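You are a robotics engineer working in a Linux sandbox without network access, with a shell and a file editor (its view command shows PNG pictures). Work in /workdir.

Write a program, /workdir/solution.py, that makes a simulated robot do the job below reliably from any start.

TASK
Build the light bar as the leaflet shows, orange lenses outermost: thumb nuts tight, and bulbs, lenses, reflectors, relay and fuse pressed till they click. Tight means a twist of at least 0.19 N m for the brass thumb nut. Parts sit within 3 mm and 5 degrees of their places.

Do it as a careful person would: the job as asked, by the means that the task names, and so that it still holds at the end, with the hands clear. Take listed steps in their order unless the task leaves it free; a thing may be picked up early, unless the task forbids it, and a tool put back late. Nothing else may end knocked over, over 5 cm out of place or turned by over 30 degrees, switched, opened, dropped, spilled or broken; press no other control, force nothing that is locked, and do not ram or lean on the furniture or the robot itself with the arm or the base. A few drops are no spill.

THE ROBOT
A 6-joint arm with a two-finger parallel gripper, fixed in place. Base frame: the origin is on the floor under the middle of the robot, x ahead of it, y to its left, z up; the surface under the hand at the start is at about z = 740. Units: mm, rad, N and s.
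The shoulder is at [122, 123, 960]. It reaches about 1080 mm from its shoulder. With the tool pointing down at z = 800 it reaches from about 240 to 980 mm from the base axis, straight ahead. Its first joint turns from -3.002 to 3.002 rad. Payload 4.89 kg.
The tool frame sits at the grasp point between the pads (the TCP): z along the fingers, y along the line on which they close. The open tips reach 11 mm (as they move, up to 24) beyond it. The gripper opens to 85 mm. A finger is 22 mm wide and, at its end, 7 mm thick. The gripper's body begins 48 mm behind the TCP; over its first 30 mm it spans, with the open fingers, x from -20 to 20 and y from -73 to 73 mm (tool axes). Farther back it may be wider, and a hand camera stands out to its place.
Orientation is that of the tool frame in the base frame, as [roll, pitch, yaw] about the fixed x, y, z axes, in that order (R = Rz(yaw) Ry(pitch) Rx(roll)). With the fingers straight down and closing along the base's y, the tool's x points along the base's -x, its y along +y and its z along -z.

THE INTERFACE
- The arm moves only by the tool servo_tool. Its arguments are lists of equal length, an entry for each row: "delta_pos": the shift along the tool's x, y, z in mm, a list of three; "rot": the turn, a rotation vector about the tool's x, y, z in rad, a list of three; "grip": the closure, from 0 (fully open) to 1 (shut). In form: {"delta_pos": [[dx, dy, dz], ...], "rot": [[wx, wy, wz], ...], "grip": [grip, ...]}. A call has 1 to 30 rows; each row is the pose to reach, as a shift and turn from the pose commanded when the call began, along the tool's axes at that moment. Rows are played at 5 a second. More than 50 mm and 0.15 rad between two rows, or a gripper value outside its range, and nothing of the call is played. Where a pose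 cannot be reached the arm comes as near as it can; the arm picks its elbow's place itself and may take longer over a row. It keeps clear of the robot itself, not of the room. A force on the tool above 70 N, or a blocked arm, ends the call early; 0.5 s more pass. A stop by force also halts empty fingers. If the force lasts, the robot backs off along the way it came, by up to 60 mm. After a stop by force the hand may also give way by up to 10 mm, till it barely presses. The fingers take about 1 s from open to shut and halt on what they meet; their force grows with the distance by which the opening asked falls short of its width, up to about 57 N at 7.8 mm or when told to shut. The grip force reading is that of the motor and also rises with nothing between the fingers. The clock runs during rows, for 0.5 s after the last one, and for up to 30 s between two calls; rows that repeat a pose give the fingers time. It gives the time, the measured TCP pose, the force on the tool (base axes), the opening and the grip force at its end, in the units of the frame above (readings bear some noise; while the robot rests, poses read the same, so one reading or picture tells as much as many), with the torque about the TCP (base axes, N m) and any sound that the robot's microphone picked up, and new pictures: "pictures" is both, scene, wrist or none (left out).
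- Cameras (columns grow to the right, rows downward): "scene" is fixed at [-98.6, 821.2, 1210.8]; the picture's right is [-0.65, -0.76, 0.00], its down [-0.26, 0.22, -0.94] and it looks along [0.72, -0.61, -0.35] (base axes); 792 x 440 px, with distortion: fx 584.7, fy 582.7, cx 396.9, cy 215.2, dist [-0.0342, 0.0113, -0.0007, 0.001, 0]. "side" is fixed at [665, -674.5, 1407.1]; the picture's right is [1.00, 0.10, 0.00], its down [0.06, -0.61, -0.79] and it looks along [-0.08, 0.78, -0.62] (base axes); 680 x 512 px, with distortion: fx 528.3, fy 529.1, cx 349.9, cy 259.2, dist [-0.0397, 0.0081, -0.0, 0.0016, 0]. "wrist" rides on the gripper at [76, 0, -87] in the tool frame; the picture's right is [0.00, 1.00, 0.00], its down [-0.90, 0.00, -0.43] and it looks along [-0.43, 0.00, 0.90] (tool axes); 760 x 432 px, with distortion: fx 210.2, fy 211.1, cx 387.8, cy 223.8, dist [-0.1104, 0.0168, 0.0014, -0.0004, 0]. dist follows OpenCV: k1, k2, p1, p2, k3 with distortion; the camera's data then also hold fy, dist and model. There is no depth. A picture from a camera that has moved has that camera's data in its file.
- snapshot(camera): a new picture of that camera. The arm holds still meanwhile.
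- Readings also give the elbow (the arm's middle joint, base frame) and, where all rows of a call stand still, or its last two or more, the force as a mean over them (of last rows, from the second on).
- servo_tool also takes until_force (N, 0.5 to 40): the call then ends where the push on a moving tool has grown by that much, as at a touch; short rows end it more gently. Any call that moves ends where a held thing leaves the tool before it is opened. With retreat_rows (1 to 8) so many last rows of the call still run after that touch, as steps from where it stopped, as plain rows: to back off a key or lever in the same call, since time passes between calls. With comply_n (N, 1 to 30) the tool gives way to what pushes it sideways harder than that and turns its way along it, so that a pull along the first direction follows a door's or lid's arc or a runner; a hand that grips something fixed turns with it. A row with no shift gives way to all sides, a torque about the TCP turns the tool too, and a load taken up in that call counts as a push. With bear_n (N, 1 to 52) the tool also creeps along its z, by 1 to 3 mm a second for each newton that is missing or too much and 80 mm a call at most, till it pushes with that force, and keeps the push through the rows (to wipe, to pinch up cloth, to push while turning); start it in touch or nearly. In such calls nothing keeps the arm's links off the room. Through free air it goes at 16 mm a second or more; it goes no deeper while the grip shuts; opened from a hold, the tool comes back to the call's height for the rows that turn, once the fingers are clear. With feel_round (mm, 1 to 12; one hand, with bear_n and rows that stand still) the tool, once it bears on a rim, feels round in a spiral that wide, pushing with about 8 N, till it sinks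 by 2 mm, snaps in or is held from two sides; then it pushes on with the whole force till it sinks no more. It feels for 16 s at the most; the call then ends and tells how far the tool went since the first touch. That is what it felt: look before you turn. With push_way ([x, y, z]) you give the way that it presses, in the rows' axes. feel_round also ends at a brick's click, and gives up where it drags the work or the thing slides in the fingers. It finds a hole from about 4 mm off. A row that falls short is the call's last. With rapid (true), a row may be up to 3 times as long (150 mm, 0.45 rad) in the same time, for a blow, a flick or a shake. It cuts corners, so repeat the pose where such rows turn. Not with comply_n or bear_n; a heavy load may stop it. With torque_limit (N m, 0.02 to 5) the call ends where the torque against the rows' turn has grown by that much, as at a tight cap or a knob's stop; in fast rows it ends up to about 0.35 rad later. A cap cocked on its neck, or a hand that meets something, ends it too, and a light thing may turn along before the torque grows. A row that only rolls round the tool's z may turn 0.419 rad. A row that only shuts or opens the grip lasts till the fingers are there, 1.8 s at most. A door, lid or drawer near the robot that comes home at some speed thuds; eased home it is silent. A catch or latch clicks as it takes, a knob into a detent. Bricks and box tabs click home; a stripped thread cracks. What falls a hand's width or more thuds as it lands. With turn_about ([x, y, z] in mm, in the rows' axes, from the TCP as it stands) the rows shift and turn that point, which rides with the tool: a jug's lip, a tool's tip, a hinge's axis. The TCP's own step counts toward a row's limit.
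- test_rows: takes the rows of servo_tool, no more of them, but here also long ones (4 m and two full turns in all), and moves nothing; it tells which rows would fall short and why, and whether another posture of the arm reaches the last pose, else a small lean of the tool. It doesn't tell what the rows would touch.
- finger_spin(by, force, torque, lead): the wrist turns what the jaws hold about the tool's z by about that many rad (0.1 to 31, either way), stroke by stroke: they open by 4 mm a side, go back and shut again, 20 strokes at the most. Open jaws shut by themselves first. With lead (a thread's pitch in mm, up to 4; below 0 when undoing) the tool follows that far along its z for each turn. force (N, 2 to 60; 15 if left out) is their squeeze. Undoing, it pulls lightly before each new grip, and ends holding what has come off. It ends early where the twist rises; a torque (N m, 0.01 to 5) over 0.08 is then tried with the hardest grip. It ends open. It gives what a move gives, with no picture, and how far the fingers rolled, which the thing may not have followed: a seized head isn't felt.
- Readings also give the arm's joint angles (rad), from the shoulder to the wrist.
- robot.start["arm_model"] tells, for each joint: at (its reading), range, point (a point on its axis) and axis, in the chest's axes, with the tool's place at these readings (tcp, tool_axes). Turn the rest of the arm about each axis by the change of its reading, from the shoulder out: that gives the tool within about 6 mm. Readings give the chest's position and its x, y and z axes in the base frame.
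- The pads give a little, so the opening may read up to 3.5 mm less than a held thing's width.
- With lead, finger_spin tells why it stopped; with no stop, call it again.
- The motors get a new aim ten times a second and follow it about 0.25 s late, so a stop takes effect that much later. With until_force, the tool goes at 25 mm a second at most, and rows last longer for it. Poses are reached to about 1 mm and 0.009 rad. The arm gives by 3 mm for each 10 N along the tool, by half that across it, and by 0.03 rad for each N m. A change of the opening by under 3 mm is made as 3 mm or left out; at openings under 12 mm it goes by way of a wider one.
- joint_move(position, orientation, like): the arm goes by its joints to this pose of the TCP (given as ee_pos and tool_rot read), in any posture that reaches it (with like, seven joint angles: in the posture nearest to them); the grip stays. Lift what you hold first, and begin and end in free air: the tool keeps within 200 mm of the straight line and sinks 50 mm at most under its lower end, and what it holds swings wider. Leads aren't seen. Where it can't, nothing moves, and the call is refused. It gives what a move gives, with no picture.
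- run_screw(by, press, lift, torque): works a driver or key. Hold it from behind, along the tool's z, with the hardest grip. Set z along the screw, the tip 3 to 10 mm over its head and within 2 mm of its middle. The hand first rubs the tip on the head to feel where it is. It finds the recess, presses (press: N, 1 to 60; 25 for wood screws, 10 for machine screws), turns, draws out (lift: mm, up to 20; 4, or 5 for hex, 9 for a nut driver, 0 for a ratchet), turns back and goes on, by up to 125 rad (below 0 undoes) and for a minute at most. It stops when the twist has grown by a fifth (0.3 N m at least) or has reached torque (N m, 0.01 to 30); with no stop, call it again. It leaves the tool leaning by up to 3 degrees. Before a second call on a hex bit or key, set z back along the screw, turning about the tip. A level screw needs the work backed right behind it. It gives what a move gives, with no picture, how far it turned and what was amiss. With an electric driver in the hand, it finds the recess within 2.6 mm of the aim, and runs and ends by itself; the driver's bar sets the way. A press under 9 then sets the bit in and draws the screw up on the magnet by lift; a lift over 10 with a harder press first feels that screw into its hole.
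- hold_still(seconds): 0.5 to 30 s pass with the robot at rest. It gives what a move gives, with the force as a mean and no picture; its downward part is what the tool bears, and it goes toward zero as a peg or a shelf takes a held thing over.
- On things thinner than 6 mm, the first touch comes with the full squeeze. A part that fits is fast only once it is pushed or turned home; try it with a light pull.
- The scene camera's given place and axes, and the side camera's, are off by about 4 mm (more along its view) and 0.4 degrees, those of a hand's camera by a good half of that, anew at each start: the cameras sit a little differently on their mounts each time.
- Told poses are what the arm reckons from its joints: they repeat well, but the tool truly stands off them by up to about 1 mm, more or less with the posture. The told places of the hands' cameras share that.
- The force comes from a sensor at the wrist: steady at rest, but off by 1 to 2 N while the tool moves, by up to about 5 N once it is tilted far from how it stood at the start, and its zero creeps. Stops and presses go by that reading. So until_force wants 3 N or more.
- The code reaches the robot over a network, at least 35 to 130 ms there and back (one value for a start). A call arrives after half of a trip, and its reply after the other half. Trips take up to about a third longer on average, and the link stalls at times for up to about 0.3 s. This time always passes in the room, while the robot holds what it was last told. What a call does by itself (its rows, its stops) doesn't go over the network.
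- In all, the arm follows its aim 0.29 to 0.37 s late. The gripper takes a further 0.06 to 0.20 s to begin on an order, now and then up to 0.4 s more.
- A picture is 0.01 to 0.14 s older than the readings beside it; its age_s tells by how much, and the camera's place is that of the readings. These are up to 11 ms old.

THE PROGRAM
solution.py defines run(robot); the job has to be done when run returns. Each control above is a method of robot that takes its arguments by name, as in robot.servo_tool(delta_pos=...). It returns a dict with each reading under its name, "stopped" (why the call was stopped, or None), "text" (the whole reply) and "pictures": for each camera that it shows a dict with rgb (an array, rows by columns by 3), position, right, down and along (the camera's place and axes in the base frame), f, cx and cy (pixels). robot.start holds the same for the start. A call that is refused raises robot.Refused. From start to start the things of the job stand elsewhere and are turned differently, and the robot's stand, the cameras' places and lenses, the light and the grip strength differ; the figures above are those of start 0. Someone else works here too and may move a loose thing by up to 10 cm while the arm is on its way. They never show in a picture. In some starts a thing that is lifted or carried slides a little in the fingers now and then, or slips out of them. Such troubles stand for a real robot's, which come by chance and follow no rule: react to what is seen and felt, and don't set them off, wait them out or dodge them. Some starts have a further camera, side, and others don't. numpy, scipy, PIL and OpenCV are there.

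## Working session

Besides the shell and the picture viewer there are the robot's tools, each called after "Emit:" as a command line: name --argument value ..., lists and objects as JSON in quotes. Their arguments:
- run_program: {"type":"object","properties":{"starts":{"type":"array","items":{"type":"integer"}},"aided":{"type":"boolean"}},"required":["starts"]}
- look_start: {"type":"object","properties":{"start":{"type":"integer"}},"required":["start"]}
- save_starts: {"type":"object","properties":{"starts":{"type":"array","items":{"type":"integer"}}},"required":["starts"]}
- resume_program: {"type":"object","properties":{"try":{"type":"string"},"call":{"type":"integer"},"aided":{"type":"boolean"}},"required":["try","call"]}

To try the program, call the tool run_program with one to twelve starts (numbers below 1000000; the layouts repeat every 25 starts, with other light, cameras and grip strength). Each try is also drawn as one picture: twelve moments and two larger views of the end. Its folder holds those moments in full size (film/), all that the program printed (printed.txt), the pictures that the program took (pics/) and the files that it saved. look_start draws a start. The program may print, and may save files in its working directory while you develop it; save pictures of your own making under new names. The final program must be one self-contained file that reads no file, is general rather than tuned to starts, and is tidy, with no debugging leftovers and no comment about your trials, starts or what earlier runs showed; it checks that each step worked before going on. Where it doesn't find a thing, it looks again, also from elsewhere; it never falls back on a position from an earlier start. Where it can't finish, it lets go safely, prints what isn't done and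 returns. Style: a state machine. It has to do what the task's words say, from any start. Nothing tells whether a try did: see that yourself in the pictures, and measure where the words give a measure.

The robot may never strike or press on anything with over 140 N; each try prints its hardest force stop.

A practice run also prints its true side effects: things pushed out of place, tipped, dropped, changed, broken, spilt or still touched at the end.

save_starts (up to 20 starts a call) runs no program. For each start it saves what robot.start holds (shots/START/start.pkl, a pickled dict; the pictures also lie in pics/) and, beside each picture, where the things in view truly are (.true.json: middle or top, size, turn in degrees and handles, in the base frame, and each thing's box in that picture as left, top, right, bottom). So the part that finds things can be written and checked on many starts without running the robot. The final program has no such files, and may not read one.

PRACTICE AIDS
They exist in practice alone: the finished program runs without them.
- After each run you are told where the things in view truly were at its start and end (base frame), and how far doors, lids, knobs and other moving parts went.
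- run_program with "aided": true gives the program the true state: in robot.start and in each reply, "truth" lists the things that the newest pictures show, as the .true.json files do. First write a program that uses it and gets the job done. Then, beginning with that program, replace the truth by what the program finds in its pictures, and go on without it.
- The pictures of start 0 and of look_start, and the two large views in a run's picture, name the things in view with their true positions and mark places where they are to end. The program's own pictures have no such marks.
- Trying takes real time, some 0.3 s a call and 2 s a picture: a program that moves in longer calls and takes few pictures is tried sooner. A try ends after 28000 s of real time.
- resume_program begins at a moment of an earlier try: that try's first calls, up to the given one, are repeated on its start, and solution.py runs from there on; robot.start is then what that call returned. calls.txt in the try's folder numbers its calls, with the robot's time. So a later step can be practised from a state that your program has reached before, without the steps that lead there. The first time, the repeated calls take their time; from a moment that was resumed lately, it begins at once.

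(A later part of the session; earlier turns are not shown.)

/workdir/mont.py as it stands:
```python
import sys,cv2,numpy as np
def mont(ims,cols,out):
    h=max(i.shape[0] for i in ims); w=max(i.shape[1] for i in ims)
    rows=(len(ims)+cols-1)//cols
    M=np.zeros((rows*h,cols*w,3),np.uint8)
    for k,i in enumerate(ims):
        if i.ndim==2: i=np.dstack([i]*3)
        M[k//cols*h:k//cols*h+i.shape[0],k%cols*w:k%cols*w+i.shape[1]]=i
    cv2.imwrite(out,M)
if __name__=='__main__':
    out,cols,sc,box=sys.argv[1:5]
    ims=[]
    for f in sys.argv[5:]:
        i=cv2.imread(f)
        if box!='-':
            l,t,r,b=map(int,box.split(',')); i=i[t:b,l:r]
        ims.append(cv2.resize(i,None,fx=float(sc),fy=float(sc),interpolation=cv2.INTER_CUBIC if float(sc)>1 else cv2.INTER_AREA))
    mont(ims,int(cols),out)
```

Emit:
run_program --starts '[0,1]' --aided true

```text
start 0: the program ran to its end; ended at 276 s after 177 calls; force stops 1, the hardest at 70 N; side effects: none; picture: runs/004_start0/film.png
truly, at the start (base frame, mm): white light bar middle [701.0, 177.0, 760.0], turned -92.0 degrees; black gasket middle [825.0, 515.0, 759.0], turned -90.0 degrees; grey lamp back middle [740.0, 515.0, 756.0], turned -90.0 degrees; black gasket middle [836.0, -186.0, 759.0], turned -93.0 degrees; grey lamp back middle [751.0, -182.0, 757.0], turned -93.0 degrees; brass thumb nut middle [593.0, 589.0, 758.0], turned -90.0 degrees; led bulb middle [805.0, 632.0, 747.0], turned 85.0 degrees; brass thumb nut middle [604.0, 490.0, 758.0], turned 83.0 degrees; led bulb middle [540.0, 418.0, 756.0], turned 25.0 degrees; orange lens middle [659.0, 588.0, 763.0], turned -90.0 degrees; red lens middle [659.0, 515.0, 763.0], turned -90.0 degrees; round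 reflector middle [659.0, 442.0, 754.0], turned -90.0 degrees; blue relay middle [547.0, 458.0, 763.0], turned -176.0 degrees; brass thumb nut middle [539.0, -231.0, 758.0], turned -104.0 degrees; led bulb middle [564.0, -84.0, 756.0], turned -177.0 degrees; brass thumb nut middle [599.0, -120.0, 758.0], turned -94.0 degrees
truly, at the end (base frame, mm): white light bar middle [701.0, 177.0, 760.0], turned -92.0 degrees; black gasket middle [805.0, 497.0, 759.0], turned -83.0 degrees; grey lamp back middle [740.0, 515.0, 756.0], turned -90.0 degrees; black gasket middle [836.0, -186.0, 759.0], turned -93.0 degrees; grey lamp back middle [751.0, -182.0, 757.0], turned -93.0 degrees; brass thumb nut middle [593.0, 589.0, 758.0], turned -90.0 degrees; led bulb middle [805.0, 632.0, 747.0], turned 85.0 degrees; brass thumb nut middle [604.0, 490.0, 758.0], turned 83.0 degrees; led bulb middle [540.0, 417.0, 756.0], turned 21.0 degrees; orange lens middle [659.0, 588.0, 763.0], turned -90.0 degrees; red lens middle [659.0, 515.0, 763.0], turned -90.0 degrees; round reflector middle [659.0, 442.0, 754.0], turned -90.0 degrees; blue relay middle [547.0, 458.0, 763.0], turned -174.0 degrees; brass thumb nut middle [539.0, -231.0, 758.0], turned -104.0 degrees; led bulb middle [563.0, -83.0, 756.0], turned 146.0 degrees; brass thumb nut middle [599.0, -120.0, 758.0], turned -94.0 degrees
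4.7
bulb [ 0.3 -0.6 -0.3] 57.8 84.7
bulb [ 0.1 -0.5 -0.1] 59.6 84.7
bulb [ 0.5 -0.1  0.2] 62.8 84.7
bulb [ 1.1 -0.7  0.5] 65.7 84.7
bulb [ 0.  -0.3  0.2] 68.8 84.7
bulb [ 0.5 -0.5 -0.1] 71.7 84.7
nut [ 0.4 -0.6  0. ] 76.2 84.7
nut [ 0.9 -0.6 -0.3] 77.7 84.7
nut [ 0.5 -0.8  0.2] 80.2 84.7
nut [ 1.  -0.4 -0.3] 83.2 84.7
nut [0.7 0.4 0.3] 86.2 84.7
nut [ 0.3 -0.7  0.7] 89.2 84.7
nut [ 0.3 -0.2  0.1] 92.0 84.7
lens [ 0.7 -0.8 -0.3] 96.9 84.7
lens [ 0.8 -0.6  0. ] 98.3 84.7
lens [ 0.5 -0.8 -0.1] 100.7 84.7
lens [ 0.4 -0.2 -0. ] 103.8 84.7
lens [ 0.7 -0.6 -0. ] 106.8 84.7
lens [ 0.5 -0.2 -0.2] 109.6 84.7
lens [ 0.5 -0.6  0.4] 112.1 84.7
back [ 0.9 -0.6  0. ] 116.1 84.7
back [ 0.6 -0.4 -0.2] 117.6 84.7
back [ -1.3 -62.   -0.7] 119.1 84.7
back [ -2.9 -57.8 -43.5] 132.1 87.1
STOP time: 201.5
ee_pos: [735.8, 410.5, 828.2]
tool_rot: [3.128, 0.592, 1.531]
wrist_force: [-0.5, -0.2, 0.4]
moment: [-0.01, -0.01, 0.04]
grip_width: 84.7
grasp_force: 0.1
joint angles: [0.524, 1.119, 0.0, 0.668, 1.456, 2.07, 2.213]
elbow: [388.1, 196.9, 1146.2]
joints allow a turn about the tool's z of: [0.698, -5.236]
chest position: [-0.0, 0.0, 960.0]
chest axes: [[1.0, 0.0, 0.0], [0.0, 1.0, 0.0], [0.0, 0.0, 1.0]]
stopped in row 2: the held thing left the tool; the commanded pose is now the measured one
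back [ 0.2 -0.5  0.8] 138.4 84.7
back [ 0.2 -0.2  0.4] 141.6 84.7
back [ 0.2  0.2 -0. ] 144.4 84.7
STOP time: 222.6
ee_pos: [596.8, -165.3, 777.1]
tool_rot: [3.128, -0.002, -3.14]
wrist_force: [-0.9, -1.0, 2.5]
moment: [0.1, 0.01, 0.05]
grip_width: 85.2
grasp_force: 0.6
joint angles: [-0.545, 0.511, 0.0, 1.976, 2.478, 1.56, -0.546]
elbow: [241.9, -102.2, 1331.1]
joints allow a turn about the tool's z of: [3.491, -2.443]
chest position: [-0.0, 0.0, 960.0]
chest axes: [[1.0, 0.0, 0.0001], [0.0, 1.0, 0.0], [-0.0001, 0.0, 1.0]]
stops so far: 1, the hardest at 70 N
stopped in row 3: the force on the tool passed its limit at 70 N (the readings are from after the stop); the commanded pose is now the measured one
fuse [-0.1 -0.3  0. ] 151.8 85.2
fuse [-0.1 -0.3 -0.6] 154.2 84.7
fuse [-0.1  0.5 -1.2] 156.9 84.7
fuse [ 0.4  0.3 -0.2] 160.2 84.7
fuse [ 0.5  0.2 -0.7] 163.5 84.7
fuse [ 0.2  0.7 -1.2] 166.8 84.7
fuse [21.3 39.5 42.7] 169.4 84.7
refl [-212.   169.2   69.6] 172.5 84.7
refl [-160.2  310.5   67.6] 174.0 84.7
refl [-218.8   80.7   69.5] 175.7 84.7
refl [-12.5 251.   22.2] 178.9 84.7
refl [-109.4  201.1   47.3] 182.3 84.7
refl [-34.9 134.3 105. ] 184.2 84.7
refl [ 33.7 174.7 165.7] 186.1 84.7

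start 1: the program ran to its end; ended at 112 s after 82 calls; force stops 0; side effects: none; picture: runs/004_start1/film.png
truly, at the start (base frame, mm): white light bar middle [830.0, 211.0, 760.0], turned -90.0 degrees; black gasket middle [927.0, 580.0, 759.0], turned -86.0 degrees; grey lamp back middle [842.0, 574.0, 756.0], turned -86.0 degrees; black gasket middle [925.0, -135.0, 759.0], turned -90.0 degrees; grey lamp back middle [837.0, -185.0, 757.0], turned -94.0 degrees; brass thumb nut middle [705.0, 609.0, 758.0], turned -2.0 degrees; led bulb middle [643.0, 509.0, 756.0], turned 57.0 degrees; brass thumb nut middle [701.0, 549.0, 758.0], turned 121.0 degrees; led bulb middle [658.0, 564.0, 756.0], turned -11.0 degrees; orange lens middle [761.0, 659.0, 763.0], turned -135.0 degrees; red lens middle [761.0, 569.0, 763.0], turned -86.0 degrees; round reflector middle [766.0, 496.0, 754.0], turned -86.0 degrees; blue relay middle [650.0, 458.0, 763.0], turned -96.0 degrees; brass thumb nut middle [588.0, -42.0, 749.0], turned -94.0 degrees; led bulb middle [670.0, -99.0, 756.0], turned 148.0 degrees; brass thumb nut middle [614.0, -250.0, 752.0], turned -2.0 degrees
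truly, at the end (base frame, mm): white light bar middle [830.0, 211.0, 760.0], turned -90.0 degrees; black gasket middle [927.0, 580.0, 759.0], turned -86.0 degrees; grey lamp back middle [842.0, 574.0, 756.0], turned -86.0 degrees; black gasket middle [925.0, -135.0, 759.0], turned -90.0 degrees; grey lamp back middle [837.0, -185.0, 757.0], turned -94.0 degrees; brass thumb nut middle [705.0, 609.0, 758.0], turned -2.0 degrees; led bulb middle [643.0, 509.0, 756.0], turned 57.0 degrees; brass thumb nut middle [701.0, 549.0, 758.0], turned 121.0 degrees; led bulb middle [658.0, 564.0, 756.0], turned -11.0 degrees; orange lens middle [761.0, 659.0, 763.0], turned -135.0 degrees; red lens middle [761.0, 569.0, 763.0], turned -86.0 degrees; round reflector middle [766.0, 496.0, 754.0], turned -86.0 degrees; blue relay middle [650.0, 458.0, 763.0], turned -96.0 degrees; brass thumb nut middle [588.0, -42.0, 749.0], turned -94.0 degrees; led bulb middle [670.0, -99.0, 756.0], turned 148.0 degrees; brass thumb nut middle [614.0, -250.0, 752.0], turned -2.0 degrees
nutup [-0.4 -0.2  0. ] 5.1 85.1
nutup [-0.2 -0.8  0.3] 6.6 85.1
nutup [-0.1  0.1  0.1] 8.9 85.1
nutup [-0.3  0.  -0.2] 12.2 85.1
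nutup [-0.8 -0.4 -0. ] 15.2 85.1
nutup [-0.2 -0.4 -0.1] 18.3 85.1
nutup [17.  31.2 34.3] 21.0 85.1
nutside [-183.8  246.4   61.1] 23.5 85.1
nutside [-150.1  399.2   59.3] 25.1 85.1
nutside [-191.3  150.1   60.5] 26.8 85.1
nutside [ -2.6 352.6  14. ] 29.9 85.1
nutside [-94.5 288.8  38.9] 32.8 85.1
nutside [-14.1 231.   96.4] 34.6 85.1
nutside [ 59.1 279.6 157.2] 36.5 85.1
relay [-141.8 -424.5  198.4] 39.0 85.1
relay [-110.5 -270.6  195.5] 40.6 85.1
relay [-171.4 -577.1  201.5] 42.2 85.1
relay [ -18.5 -359.8  122.8] 45.2 85.1
relay [ -87.6 -432.7  162.7] 48.0 85.1
relay [  -4.8 -490.7  181.5] 49.9 85.1
relay [  32.9 -463.6  181.4] 51.6 85.1
gasket [-436.    86.3  105.8] 54.8 85.1
gasket [-407.2  218.4   52.7] 56.3 85.1
gasket [-464.3  -45.6  159.9] 57.9 85.1
gasket [-372.9  112.6   15.6] 61.2 85.1
STOP time: 102.6
ee_pos: [566.0, -79.8, 887.4]
tool_rot: [1.175, 0.395, -2.875]
wrist_force: [-4.0, -3.6, -0.3]
moment: [-0.29, 0.18, -0.64]
grip_width: 85.1
grasp_force: 0.0
joint angles: [-0.648, 1.134, 0.0, 1.115, 0.271, 1.11, -2.185]
elbow: [371.1, -227.0, 1139.0]
joints allow a turn about the tool's z of: [5.236, -0.873]
the wrist leant on something, up to 50 N
chest position: [-0.1, 0.1, 960.0]
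chest axes: [[1.0, 0.0, 0.0], [0.0, 1.0, 0.0], [0.0, 0.0, 1.0]]
hardest press of base, trunk or arm so far: 49 N
stops so far: 1
stopped in row 12: the arm was blocked (hand on something outside); the commanded pose is now the measured one
gasket [ 0.1 -0.2  0.1] 64.8 85.1
gasket [ 0.   0.2 -0. ] 67.9 85.1
gasket [30.6 60.8 69.6] 70.0 85.1
```

```bash
cd /workdir; ls runs runs/*0 | grep -v wrist; cat runs/004*/printed.txt | head -70
```

```text
runs:
003_start0
004_start0
004_start1

runs/003_start0:
calls.txt
film
film.png
pics
printed.txt
solution.py

runs/004_start0:
calls.txt
film
film.png
log.pkl
pics
printed.txt
solution.py
bar [ 0.5 -1.2 -0.3] 4.8 85.2
bar [ 0.1 -0.6 -0.2] 6.9 85.2
bar [ 0.1 -0.5 -0.1] 9.3 85.2
bar [ 0.  -0.4 -0.1] 11.3 85.2
bar [ 0.1 -0.3 -0.1] 13.5 85.2
bar [ 0.5 -0.5  0. ] 15.2 85.2
bar [ 0.6 -0.4  0.1] 17.4 85.2
bar [ 0.6 -0.4  0.3] 19.3 85.2
bar [ 0.8 -0.2 -0.2] 21.5 85.2
bar [ 0.5 -0.6  0. ] 23.6 85.2
bar [-0.1 -0.7  0.2] 26.5 85.2
bar [ 0.1 -0.   0.2] 28.0 85.2
bar [ 0.  -0.6 -0.4] 30.9 85.2
bar [-0.1 -0.4 -0.3] 32.4 85.2
finger [0.5 0.  0.1] 34.8 68.4
finger [0.5 0.  0.1] 36.7 51.1
finger [0.5 0.  0.1] 38.6 34.3
finger [0.5 0.  0.1] 40.6 17.3
finger [0.5 0.  0.1] 42.5 8.9
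finger [0.5 0.  0.1] 44.9 0.0
finger [0.5 0.  0.1] 47.2 84.7
barlow [ 0.2 -0.6 -0.2] 49.9 84.7
barlow [ 0.5 -0.7 -0.7] 51.7 84.7
barlow [ 0.  -0.7 -0.4] 53.3 84.7
bulb [ 0.7 -0.2 -0.4] 56.3 84.7
bulb [ 0.3 -0.6 -0.3] 57.8 84.7
bulb [ 0.1 -0.5 -0.1] 59.6 84.7
bulb [ 0.5 -0.1  0.2] 62.8 84.7
bulb [ 1.1 -0.7  0.5] 65.7 84.7
bulb [ 0.  -0.3  0.2] 68.8 84.7
bulb [ 0.5 -0.5 -0.1] 71.7 84.7
nut [ 0.4 -0.6  0. ] 76.2 84.7
nut [ 0.9 -0.6 -0.3] 77.7 84.7
nut [ 0.5 -0.8  0.2] 80.2 84.7
nut [ 1.  -0.4 -0.3] 83.2 84.7
nut [0.7 0.4 0.3] 86.2 84.7
nut [ 0.3 -0.7  0.7] 89.2 84.7
nut [ 0.3 -0.2  0.1] 92.0 84.7
lens [ 0.7 -0.8 -0.3] 96.9 84.7
lens [ 0.8 -0.6  0. ] 98.3 84.7
lens [ 0.5 -0.8 -0.1] 100.7 84.7
lens [ 0.4 -0.2 -0. ] 103.8 84.7
lens [ 0.7 -0.6 -0. ] 106.8 84.7
lens [ 0.5 -0.2 -0.2] 109.6 84.7
lens [ 0.5 -0.6  0.4] 112.1 84.7
back [ 0.9 -0.6  0. ] 116.1 84.7
back [ 0.6 -0.4 -0.2] 117.6 84.7
back [ -1.3 -62.   -0.7] 119.1 84.7
back [ -2.9 -57.8 -43.5] 132.1 87.1
STOP time: 201.5
ee_pos: [735.8, 410.5, 828.2]
tool_rot: [3.128, 0.592, 1.531]
wrist_force: [-0.5, -0.2, 0.4]
moment: [-0.01, -0.01, 0.04]
grip_width: 84.7
grasp_force: 0.1
joint angles: [0.524, 1.119, 0.0, 0.668, 1.456, 2.07, 2.213]
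elbow: [388.1, 196.9, 1146.2]
joints allow a turn about the tool's z of: [0.698, -5.236]
chest position: [-0.0, 0.0, 960.0]
chest axes: [[1.0, 0.0, 0.0], [0.0, 1.0, 0.0], [0.0, 0.0, 1.0]]
stopped in row 2: the held thing left the tool; the commanded pose is now the measured one
back [ 0.2 -0.5  0.8] 138.4 84.7
back [ 0.2 -0.2  0.4] 141.6 84.7
back [ 0.2  0.2 -0. ] 144.4 84.7
STOP time: 222.6
ee_pos: [596.8, -165.3, 777.1]
tool_rot: [3.128, -0.002, -3.14]
wrist_force: [-0.9, -1.0, 2.5]
moment: [0.1, 0.01, 0.05]
```

```bash
cd /workdir; cat > dev0.py <<'EOF'
import numpy as np, cv2, pickle, json
from mont import mont
def proj(p,X):
    X=np.asarray(X,float).reshape(-1,3)
    R=np.array([p['right'],p['down'],p['along']]); c=(X-p['position'])@R.T
    K=np.array([[p['f'],0,p['cx']],[0,p['fy'],p['cy']],[0,0,1]])
    return cv2.projectPoints(c,np.zeros(3),np.zeros(3),K,np.array(p['dist'],float))[0][:,0]
def crop(p,X,half,size=280):
    u,v=proj(p,X)[0]; d=np.linalg.norm(np.array(X)-p['position']); h=half*p['f']/d
    s=size/(2*h); M=np.array([[s,0,size/2-s*u],[0,s,size/2-s*v]])
    return cv2.warpAffine(np.ascontiguousarray(p['rgb'][:,:,::-1]),M,(size,size),flags=cv2.INTER_CUBIC)
EOF
python3 -c "
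from dev0 import *
L=pickle.load(open('runs/004_start0/log.pkl','rb')); L1=pickle.load(open('runs/004_start1/log.pkl','rb'))
ims=[]
for LL,n,X,h in [(L,'bulb',(540,418,756),22),(L,'bulb',(547,458,763),32),(L,'nut',(604,490,758),22),(L1,'nutup',(588,-42,749),22),(L,'fuse',(528,-165,750),32),(L,'lens',(659,515,763),45),(L,'back',(740,515,756),60)]:
    ims+=[crop(l['pic'],X,h,250)[::-1,::-1] for l in LL if l['tag']==n]
mont(ims,7,'v/a.png')
"
```

```text
(no output)
```

View /workdir/v/a.png

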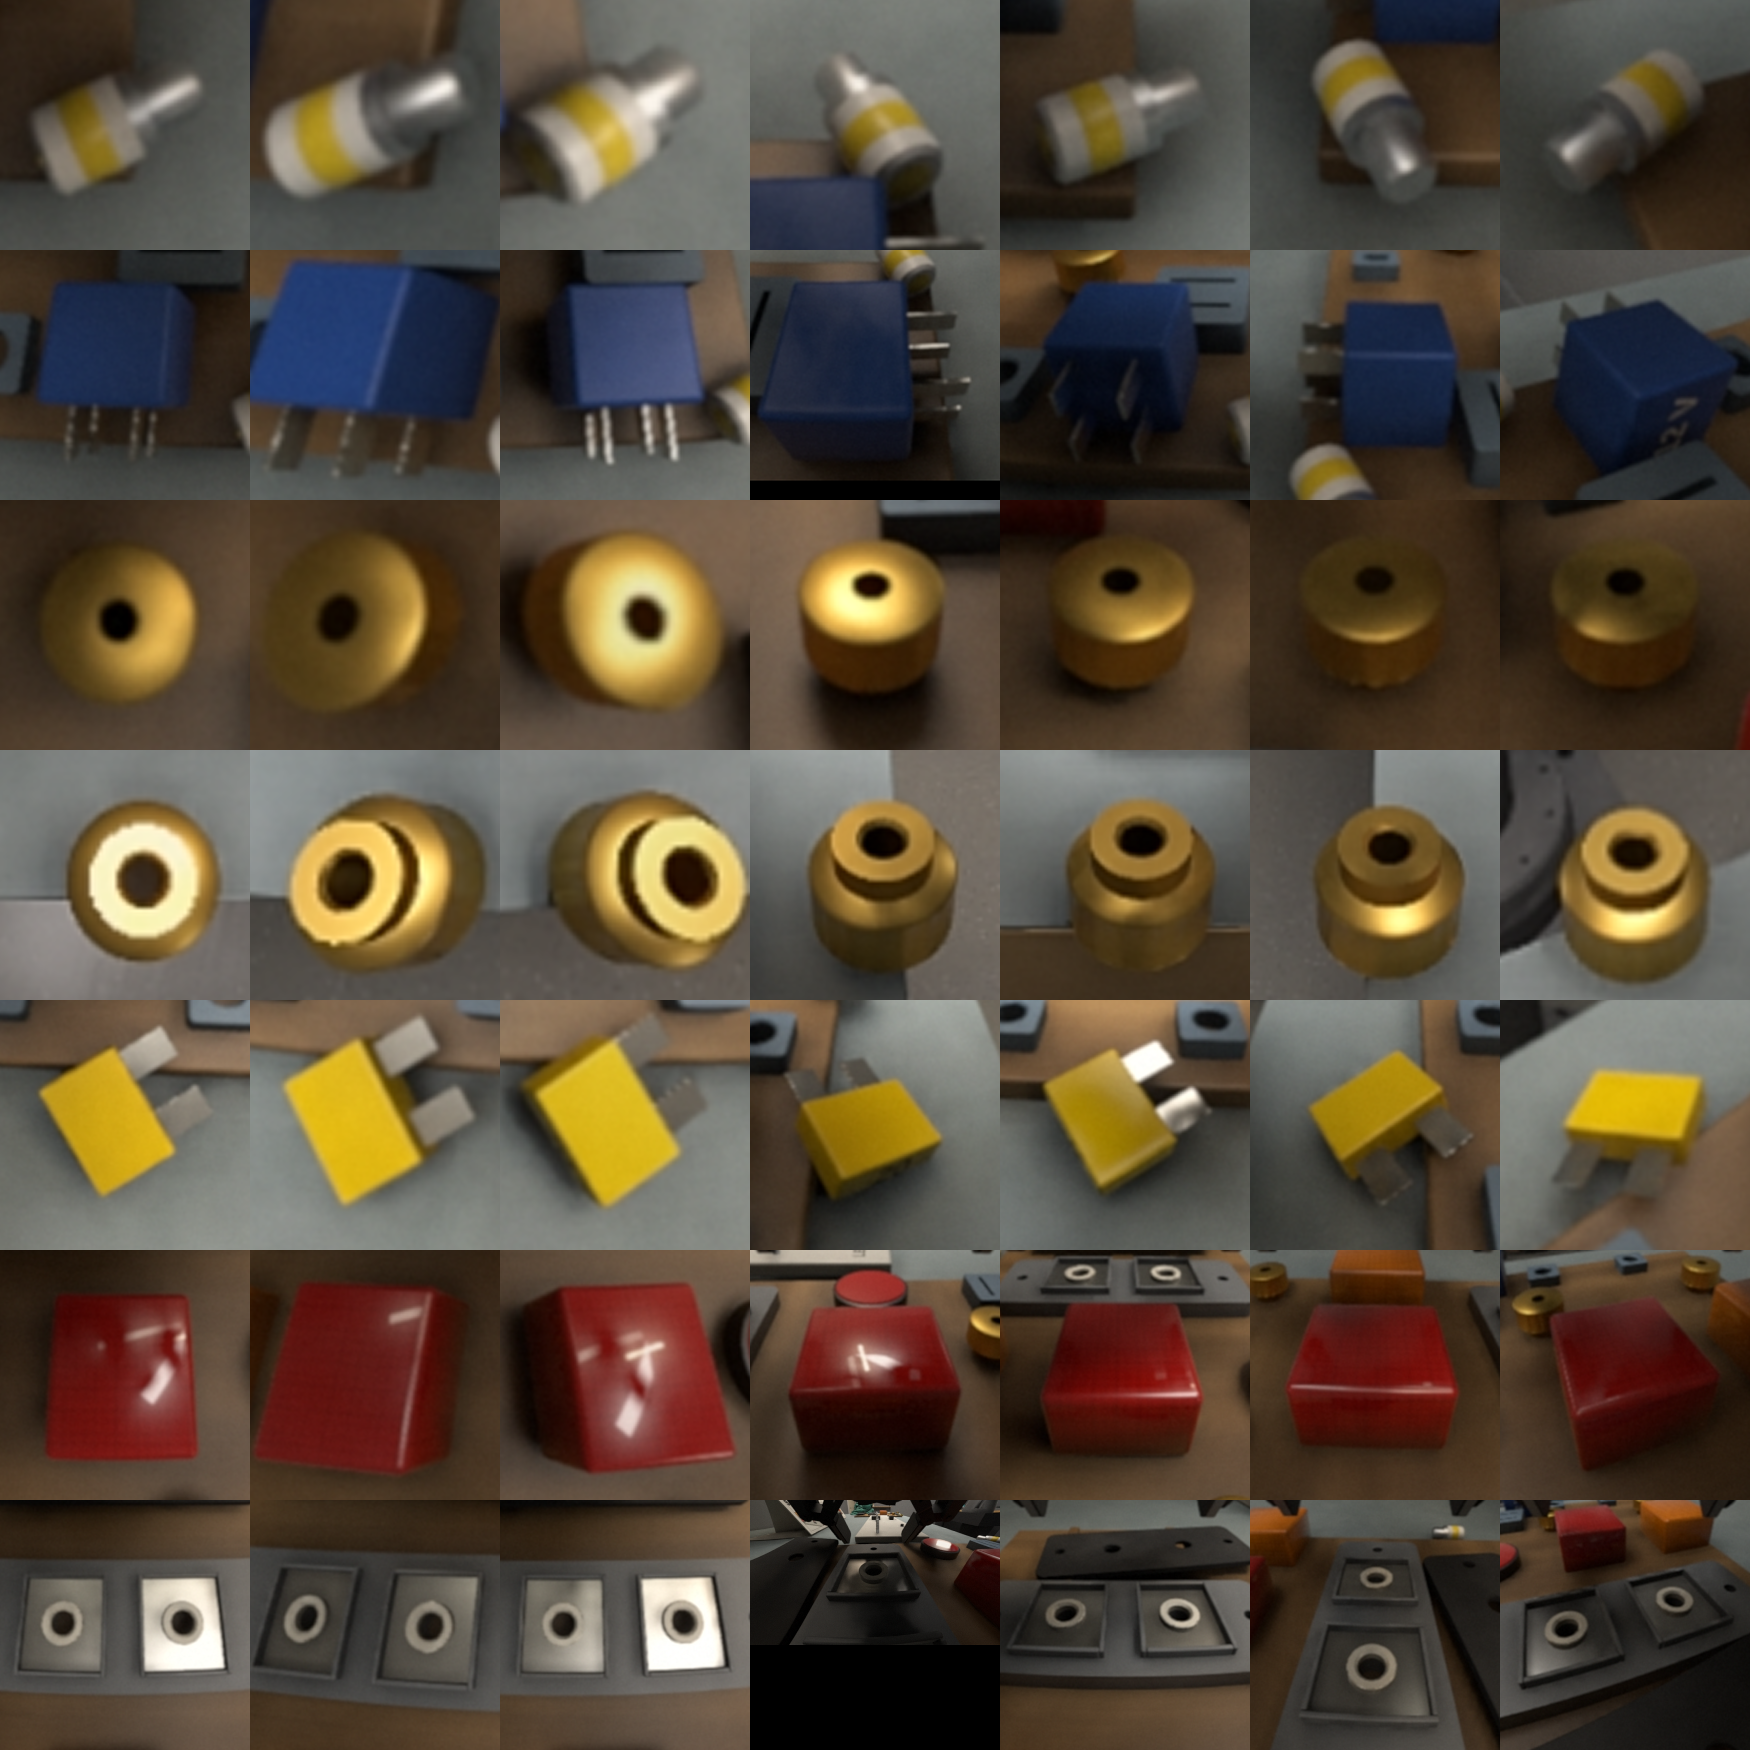

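```bash
cd /workdir; mkdir -p src; cat > src/00_head.py <<'EOF'
"""Builds the light bar of the leaflet.

Things are found by fitting simple solid models to the pictures of the hand camera. A planner picks grips that
reach a part and its place without touching anything else, and turns parts over where no single grip does.
A state machine takes the parts in the leaflet's order and checks each step by sight, touch and sound.
Units are mm, rad and N; a pose is a 4 x 4 matrix in the base frame.
"""
import itertools
import re
from dataclasses import dataclass, field
from enum import Enum, auto

import cv2
import numpy as np
from scipy import ndimage
from scipy.spatial import cKDTree
from scipy.spatial.transform import Rotation

TABLE_Z = 740.0
X, Y, Z = np.eye(3)
DEG = np.pi / 180


# ---------------------------------------------------------------- geometry

def unit(v):
    return v / np.maximum(np.linalg.norm(v, axis=-1, keepdims=True), 1e-12)


def norm(v):
    return np.linalg.norm(v, axis=-1)


def wrap(angle):
    return (angle + np.pi) % (2 * np.pi) - np.pi


def frame(rotation=None, origin=(0, 0, 0)):
    pose = np.eye(4)
    if rotation is not None:
        pose[:3, :3] = rotation
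    pose[:3, 3] = origin
    return pose


def shift(*offset):
    return frame(None, np.ravel(offset))


def turn(axis, angle=1.0):
    return frame(cv2.Rodrigues(np.asarray(axis, float) * angle)[0])


def rotvec(pose):
    return Rotation.from_matrix(pose[:3, :3]).as_rotvec()


def inverse(pose):
    return frame(pose[:3, :3].T, -pose[:3, :3].T @ pose[:3, 3])


def apply(pose, points):
    return np.asarray(points) @ pose[:3, :3].T + pose[:3, 3]


def nudged(pose, step):
    """The pose shifted by step[:3] and turned about its own origin by step[3:], both in base axes."""
    return frame(turn(step[3:])[:3, :3] @ pose[:3, :3], pose[:3, 3] + step[:3])


def heading(v):
    return np.arctan2(v[1], v[0])


def angle_between(a, b):
    return np.arccos(np.clip(unit(a) @ unit(b), -1, 1))


DOWN = turn(Y, np.pi)


EOF
cat > src/10_kin.py <<'EOF'
# ---------------------------------------------------------------- the arm's kinematics

class Kinematics:
    """Elbow-up solutions of the arm. A posture is (base, shoulder, elbow, wrist pitch, wrist yaw, roll)."""

    def __init__(self, start):
        model = start["arm_model"]
        point, axis = np.array(model["point"]), np.array(model["axis"])

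        def link(a, b):
            return norm(np.cross(point[b] - point[a], unit(axis[1])))

        self.origin = np.array(start["chest position"]) + point[0]
        self.upper, self.fore, self.wrist = link(1, 3), link(3, 4), link(4, 6)
        self.offset = (point[5] - point[0]) @ unit(axis[1])
        self.wrist = abs((point[6] - point[5]) @ unit(axis[5]))
        self.hand = (model["tcp"] - point[5]) @ unit(axis[6])
        self.low, self.high = np.delete(np.array(model["range"]), 2, axis=0).T + [[0.14], [-0.14]]
        self.low[2] = 0.3
        self.low[4], self.high[4] = 0.35, np.pi - 0.35

    def solve(self, pose):
        """The posture that reaches the pose with room to spare, or None."""
        along = pose[:3, 2]
        centre = pose[:3, 3] - self.hand * along - self.origin
        span = np.hypot(*centre[:2])
        if span < 2 * self.offset:
            return None
        base = heading(centre) - np.arcsin(self.offset / span)
        out = np.array([np.cos(base), np.sin(base), 0])
        yaw = np.arccos(np.clip(along[1] * out[0] - along[0] * out[1], -1, 1))
        dip = np.arctan2(-along @ out, -along[2])
        spur = np.cos(dip) * out - np.sin(dip) * Z
        r, h = centre @ out - self.wrist * np.cos(dip), centre[2] + self.wrist * np.sin(dip)
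        bend = (r * r + h * h - self.upper ** 2 - self.fore ** 2) / (2 * self.upper * self.fore)
        if abs(bend) > 1:
            return None
        elbow = np.arccos(bend)
        shoulder = np.arctan2(r, h) - np.arctan2(self.fore * np.sin(elbow), self.upper + self.fore * bend)
        roll = np.arctan2(pose[:3, 1] @ spur, -pose[:3, 0] @ spur)
        posture = np.array([base, shoulder, elbow, shoulder + elbow - dip, yaw, roll])
        return posture if np.all((posture > self.low) & (posture < self.high)) else None

    def chain(self, posture):
        """The tool's pose and the middles of the elbow and the three wrist joints."""
        base, shoulder, elbow, pitch, yaw, roll = posture
        out, side = np.array([np.cos(base), np.sin(base), 0]), np.array([-np.sin(base), np.cos(base), 0])
        dip = shoulder + elbow - pitch
        spur, drop = np.cos(dip) * out - np.sin(dip) * Z, -np.sin(dip) * out - np.cos(dip) * Z
        joints = self.origin + np.cumsum([
            self.upper * (np.sin(shoulder) * out + np.cos(shoulder) * Z),
            self.fore * (np.sin(shoulder + elbow) * out + np.cos(shoulder + elbow) * Z),
            self.offset * side, self.wrist * spur], axis=0)
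        along, across = np.sin(yaw) * drop + np.cos(yaw) * side, np.sin(yaw) * side - np.cos(yaw) * drop
        axes = [np.sin(roll) * across - np.cos(roll) * spur, np.cos(roll) * across + np.sin(roll) * spur, along]
        return frame(np.column_stack(axes), joints[3] + self.hand * along), joints


EOF
cat > build.sh <<'EOF'
#!/bin/bash
cd /workdir; cat src/[0-9]*.py > sol.py
EOF
chmod +x build.sh; ./build.sh; python3 -c "
from sol import *
import pickle
st=pickle.load(open('shots/0/start.pkl','rb')); K=Kinematics(st); print(vars(K))
L=pickle.load(open('runs/004_start0/log.pkl','rb'))
np.set_printoptions(precision=3,suppress=True,linewidth=150)
for l in L[::4]:
    T=frame(Rotation.from_euler('xyz',l['rot']).as_matrix(),l['p']); q=np.delete(l['q'],2); s=K.solve(T)
    F,_=K.chain(q); D=inverse(T)@F
    p=l['pic']; C=frame(np.array([p['right'],p['down'],p['along']]).T,p['position']); H=inverse(T)@C
    print(None if s is None else s-q, D[:3,3], rotvec(D), H[:3,3],rotvec(H))
"
```

```text
{'origin': array([ 60.,   0., 960.]), 'upper': np.float64(425.0065393092564), 'fore': np.float64(392.00265187344127), 'wrist': np.float64(99.97839766756019), 'offset': np.float64(134.01414424346197), 'hand': np.float64(242.02261974717445), 'low': array([-2.82706, -1.51806,  0.3    , -1.01192,  0.35   , -2.91433]), 'high': array([2.82706   , 1.81477   , 2.72234   , 4.62475   , 2.79159265,
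       2.91433   ])}
[ 0.     0.001  0.001  0.002  0.    -0.001] [ 0.084  0.233 -0.708] [ 0.    -0.     0.001] [ 76.349  -0.381 -88.095] [-0.347 -0.349  1.542]
[-0.    -0.     0.     0.    -0.001  0.001] [ 0.129 -0.036 -0.15 ] [-0.001  0.001 -0.001] [ 75.129  -0.271 -87.826] [-0.348 -0.35   1.542]
[-0.001  0.001 -0.002 -0.002  0.     0.   ] [ 0.443 -0.202 -0.128] [-0.001 -0.    -0.001] [ 76.331  -0.241 -87.847] [-0.35  -0.347  1.541]
[ 0.001 -0.     0.001  0.001  0.002  0.001] [-0.526 -0.148 -0.181] [-0.002  0.     0.   ] [ 75.701   0.444 -88.   ] [-0.351 -0.346  1.542]
[ 0.001 -0.001 -0.001  0.001  0.     0.001] [ 0.511 -0.771  0.85 ] [0.    0.002 0.   ] [ 75.9     0.319 -87.8  ] [-0.349 -0.347  1.541]
[ 0.001 -0.001 -0.001  0.001  0.     0.001] [ 0.511 -0.771  0.85 ] [0.    0.002 0.   ] [ 75.9     0.319 -87.8  ] [-0.349 -0.347  1.541]
[ 0.001  0.    -0.     0.001  0.    -0.002] [-0.109 -0.592  0.06 ] [0.    0.001 0.003] [ 75.723   0.705 -88.153] [-0.35  -0.347  1.544]
[ 0.001  0.001 -0.001  0.001  0.    -0.   ] [-0.134 -0.535 -0.242] [0.001 0.    0.001] [ 75.263   0.609 -88.234] [-0.35  -0.347  1.544]
[ 0.001  0.002 -0.001  0.001 -0.001  0.   ] [ 0.05  -0.668 -0.641] [ 0.001 -0.     0.001] [ 76.1     0.357 -88.   ] [-0.349 -0.348  1.541]
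[-0.001 -0.001  0.    -0.    -0.001  0.   ] [0.072 0.333 0.704] [-0.     0.001 -0.001] [ 74.817   0.047 -87.292] [-0.35  -0.349  1.541]
[ 0.001 -0.    -0.001  0.001  0.001  0.001] [-0.124 -0.771  0.626] [0.    0.002 0.   ] [ 75.824   0.515 -87.954] [-0.35  -0.346  1.542]
[ 0.001  0.    -0.001 -0.001  0.    -0.   ] [0.311 0.319 0.015] [ 0.    -0.     0.001] [ 74.71   -0.348 -87.46 ] [-0.348 -0.349  1.541]
[ 0.002 -0.002  0.002  0.002  0.001  0.   ] [-0.276  0.612  1.11 ] [0.002 0.    0.   ] [ 75.648  -0.169 -87.779] [-0.348 -0.347  1.542]
[-0.    -0.     0.    -0.    -0.001 -0.001] [-0.     0.     0.062] [0.001 0.    0.001] [ 75.701   0.717 -87.998] [-0.35  -0.348  1.542]
[ 0.001 -0.    -0.001 -0.001  0.001 -0.001] [ 0.472  0.03  -0.059] [-0.001 -0.     0.002] [ 75.402   0.744 -88.219] [-0.351 -0.348  1.543]
None [-0.327 -0.531  0.288] [-0.001  0.     0.   ] [ 74.665  -0.251 -87.616] [-0.348 -0.348  1.542]
None [ 0.532  0.239 -0.314] [ 0.001  0.001 -0.   ] [ 74.684  -0.411 -87.08 ] [-0.35  -0.348  1.541]
```

```bash
cd /workdir; python3 -c "
from sol import *
import pickle
np.set_printoptions(precision=2,suppress=True,linewidth=150)
for run in ('004_start0','004_start1'):
  L=pickle.load(open(f'runs/{run}/log.pkl','rb'))
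  A=[];b=[];W=[]
  for l in L:
    T=frame(Rotation.from_euler('xyz',l['rot']).as_matrix(),l['p'])
    p=l['pic']; C=frame(np.array([p['right'],p['down'],p['along']]).T,p['position']); H=inverse(T)@C
    A.append(np.c_[C[:3,:3],np.eye(3)]); b.append(C[:3,3]-T[:3,3]); W.append(rotvec(H))
  A=np.vstack(A);b=np.concatenate(b); x=np.linalg.lstsq(A,b,rcond=None)[0]; print(x,(A@x-b).std(), np.std(W,axis=0)*1000)
  x=np.linalg.lstsq(A[:,:3],b,rcond=None)[0]; r=(b-A[:,:3]@x).reshape(-1,3)
  if run[-1]=='0':
    for l,e in list(zip(L,r))[:32]: print(l['tag'],l['p'],l['rot'],e, np.array(l['p'])-l['cmd'][0], 1000*rotvec(frame(l['cmd'][1].T@Rotation.from_euler('xyz',l['rot']).as_matrix())))
"
```

```text
[   0.09  -30.83 -111.21   -0.2     0.59    0.85] 0.16407637805674785 [1.   1.01 0.87]
bar [701.5, 175.8, 829.7] [-3.14, -0.004, 0.745] [0.14 1.23 0.19] [ 0.5 -1.2 -0.3] [ 1.6   4.   -3.41]
bar [701.1, 176.4, 829.8] [-3.14, -0.003, 1.941] [-0.32  1.    0.06] [ 0.1 -0.6 -0.2] [1.59 3.   0.59]
bar [701.1, 176.5, 829.9] [3.142, -0.004, 3.136] [-0.4   0.71  0.19] [ 0.1 -0.5 -0.1] [0.4  4.   5.59]
bar [701.0, 176.6, 829.9] [3.142, 0.002, -1.942] [ 0.01  0.35 -0.08] [ 0.  -0.4 -0.1] [ 0.41 -2.    0.41]
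bar [701.1, 176.7, 829.9] [3.14, 0.003, -0.743] [0.15 0.77 0.02] [ 0.1 -0.3 -0.1] [-1.59 -3.    1.4 ]
bar [701.5, 176.5, 920.0] [3.14, 0.003, -0.743] [0.03 0.75 0.22] [ 0.5 -0.5  0. ] [-1.59 -3.    1.4 ]
bar [701.6, 176.6, 920.1] [3.142, 0.004, -1.939] [-0.11  0.39  0.5 ] [ 0.6 -0.4  0.1] [ 0.4  -4.   -2.59]
bar [701.6, 176.6, 920.3] [-3.14, 0.004, -3.141] [-0.62  0.54  0.29] [ 0.6 -0.4  0.3] [ 1.59 -4.   -0.59]
bar [701.8, 176.8, 919.8] [-3.141, -0.002, 1.942] [-0.58  0.69 -0.  ] [ 0.8 -0.2 -0.2] [ 0.59  2.   -0.41]
bar [701.5, 176.4, 920.0] [-3.141, -0.002, 0.744] [-0.49  1.05  0.18] [ 0.5 -0.6  0. ] [ 0.6   2.   -2.41]
bar [770.9, -23.7, 810.2] [3.142, 0.0, 3.14] [-0.28  0.31  0.2 ] [-0.1 -0.7  0.2] [0.41 0.   1.59]
bar [771.1, 47.0, 810.2] [3.142, 0.0, 3.142] [-0.34  0.15  0.32] [ 0.1 -0.   0.2] [ 0.41 -0.   -0.41]
bar [771.0, 306.4, 809.6] [3.142, 0.0, 3.14] [-0.23  0.42  0.13] [ 0.  -0.6 -0.4] [0.41 0.   1.59]
bar [770.9, 376.6, 809.7] [3.14, 0.0, 3.14] [-0.25  0.44  0.22] [-0.1 -0.4 -0.3] [-1.59 -0.    1.59]
finger [631.5, 277.0, 810.1] [-3.142, 0.0, 3.14] [-0.43  0.17  0.04] [0.5 0.  0.1] [-0.41 -0.    1.59]
finger [631.5, 277.0, 810.1] [3.14, 0.0, 3.14] [-0.44  0.18 -0.08] [0.5 0.  0.1] [-1.59 -0.    1.59]
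finger [631.5, 277.0, 810.1] [3.14, 0.0, 3.14] [-0.44  0.18 -0.08] [0.5 0.  0.1] [-1.59 -0.    1.59]
finger [631.5, 277.0, 810.1] [3.14, 0.0, 3.14] [-0.44  0.18 -0.08] [0.5 0.  0.1] [-1.59 -0.    1.59]
finger [631.5, 277.0, 810.1] [3.14, 0.0, 3.14] [-0.44  0.18 -0.08] [0.5 0.  0.1] [-1.59 -0.    1.59]
finger [631.5, 277.0, 810.1] [3.14, 0.0, 3.14] [-0.44  0.18 -0.08] [0.5 0.  0.1] [-1.59 -0.    1.59]
finger [631.5, 277.0, 810.1] [3.14, 0.0, 3.14] [-0.44  0.18 -0.08] [0.5 0.  0.1] [-1.59 -0.    1.59]
barlow [691.5, 36.4, 815.4] [-3.138, 0.55, -3.141] [-0.12  0.31  0.21] [ 0.23 -0.6  -0.15] [ 3.28 -0.   -0.51]
barlow [691.8, 176.3, 814.9] [-3.138, 0.55, -3.141] [-0.31  0.43  0.41] [ 0.53 -0.7  -0.65] [ 3.28 -0.   -0.51]
barlow [691.3, 316.3, 815.2] [-3.138, 0.55, -3.141] [ 0.3   0.34 -0.05] [ 0.03 -0.7  -0.35] [ 3.28 -0.   -0.51]
bulb [616.7, 417.8, 800.6] [-3.14, 0.002, -3.141] [-0.28  0.44  0.27] [ 0.7 -0.2 -0.4] [ 1.59 -2.   -0.59]
bulb [616.3, 337.4, 800.7] [-3.14, 0.002, 3.141] [-0.38  0.31  0.06] [ 0.3 -0.6 -0.3] [ 1.59 -2.    0.59]
bulb [616.1, 497.5, 800.9] [-3.14, 0.002, 3.14] [-0.45  0.16  0.1 ] [ 0.1 -0.5 -0.1] [ 1.59 -2.    1.59]
bulb [539.3, 376.1, 806.3] [-3.142, 0.602, 1.541] [-0.56  0.15 -0.07] [ 0.52 -0.07  0.19] [-0.07 -2.    0.49]
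bulb [582.9, 417.3, 806.6] [-3.138, 0.602, -3.136] [-0.03  0.36  0.43] [ 1.05 -0.7   0.49] [ 0.43 -2.01 -4.61]
bulb [538.8, 459.5, 806.3] [-3.137, 0.6, -1.541] [0.09 0.71 0.36] [ 0.02 -0.33  0.19] [ 4.26 -0.   -0.49]
bulb [501.1, 431.5, 806.0] [-3.14, 0.597, -0.342] [-0.57  1.07  0.29] [ 0.53 -0.52 -0.11] [1.82 3.   0.33]
nut [680.4, 489.4, 801.0] [-3.141, 0.0, -3.14] [-0.29  0.34  0.26] [ 0.4 -0.6  0. ] [ 0.59 -0.   -1.59]
[   0.1   -30.92 -111.07    0.21   -0.61    1.11] 0.17384741721073757 [1.06 0.7  0.72]
```

```bash
cd /workdir; cat > collect.py <<'EOF'
import pickle
class Arm0:
    def __init__(s,robot):
        s.robot=robot; s.kin=Kinematics(robot.start); s.note(robot.start); s.log=[]; s.g=0
    def note(s,r):
        s.reply=r; s.pose=frame(Rotation.from_euler('xyz',r['tool_rot']).as_matrix(),r['ee_pos']); s.q=np.delete(r['joint angles'],2)
        if r['stopped']: print('STOP',r['stopped'])
    def play(s,poses,**kw):
        while poses:
            part,poses=poses[:30],poses[30:]
            rel=[inverse(s.pose)@p for p in part]
            s.note(s.robot.servo_tool(delta_pos=[r[:3,3].tolist() for r in rel],rot=[rotvec(r).tolist() for r in rel],grip=[s.g]*len(rel),**({} if poses else kw)))
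    def go(s,T,tag=None):
        q=s.kin.solve(T); n=1
        while True:
            P=[s.kin.chain(s.q+(q-s.q)*i/n)[0] for i in range(n+1)]
            for i,p in enumerate(P): p[2,3]=max(p[2,3],s.pose[2,3]+(T[2,3]-s.pose[2,3])*i/n)
            D=[inverse(a)@b for a,b in zip(P,P[1:])]
            if max(max(norm(d[:3,3])/46,norm(rotvec(d))/0.14) for d in D)<1: break
            n+=1
        s.play(P[1:]+[T],**({'pictures':'wrist'} if tag else {}))
        if tag:
            p=dict(s.reply['pictures']['wrist']); p['rgb']=cv2.imencode('.png',p['rgb'])[1]
            s.log.append(dict(tag=tag,pose=s.pose,q=s.q,w=s.reply['grip_width'],pic=p,truth=s.reply.get('truth')))
def run(robot):
    a=Arm0(robot); T=robot.start['truth']
    for az in (-15,25,65):
        a.go(shift(60,0,0)@turn(Z,az*DEG)@shift(620,0,1120)@DOWN,'over')
    g=[np.array(t['centre']) for t in T if 'gasket' in t['name']]
    u=unit(g[0]-g[1]); F=frame(np.column_stack([np.cross(u,Z),u,Z]),[*((g[0]+g[1])/2)[:2],740])
    spots=[]
    for k,y in enumerate((480,350,220,75,-75,-220,-350,-480)):
        xs=[-290,-170,-50] if abs(y)>300 else [-290,-150]
        spots+=[(x,y) for x in xs[::(-1)**(k+1)]]
    for x,y in spots:
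        c=apply(F,[x,y,220]); out=unit((c-a.kin.origin)*[1,1,0])
        for back in range(0,400,10):
            R=turn(np.cross(out,Z),min(back/300,0.5))@frame(F[:3,:3])@DOWN
            P=shift(c-out*back)@R@shift(-76,0,87)
            if a.kin.solve(P) is not None: break
        a.go(P,'survey')
    b=np.array(T[0]['centre']); out=unit((b-a.kin.origin)*[1,1,0])
    for yaw,z,tilt in ((-2.3,100,(0,0)),(-1.4,90,(0.45,0)),(-0.5,170,(0,0)),(0,70,(0,-0.45)),(0,70,(0,0)),(1.0,90,(-0.45,0)),(2.0,120,(0,0))):
        P=shift(b-out*25+Z*z)@turn(Z,heading(out))@turn([*tilt,0])@turn(Z,yaw)@DOWN
        if a.kin.solve(P) is None: print('skip',yaw); continue
        a.go(P,'bar')
    pickle.dump(a.log,open('log.pkl','wb'))
EOF
cat sol.py collect.py > solution.py
```

```text
(no output)
```

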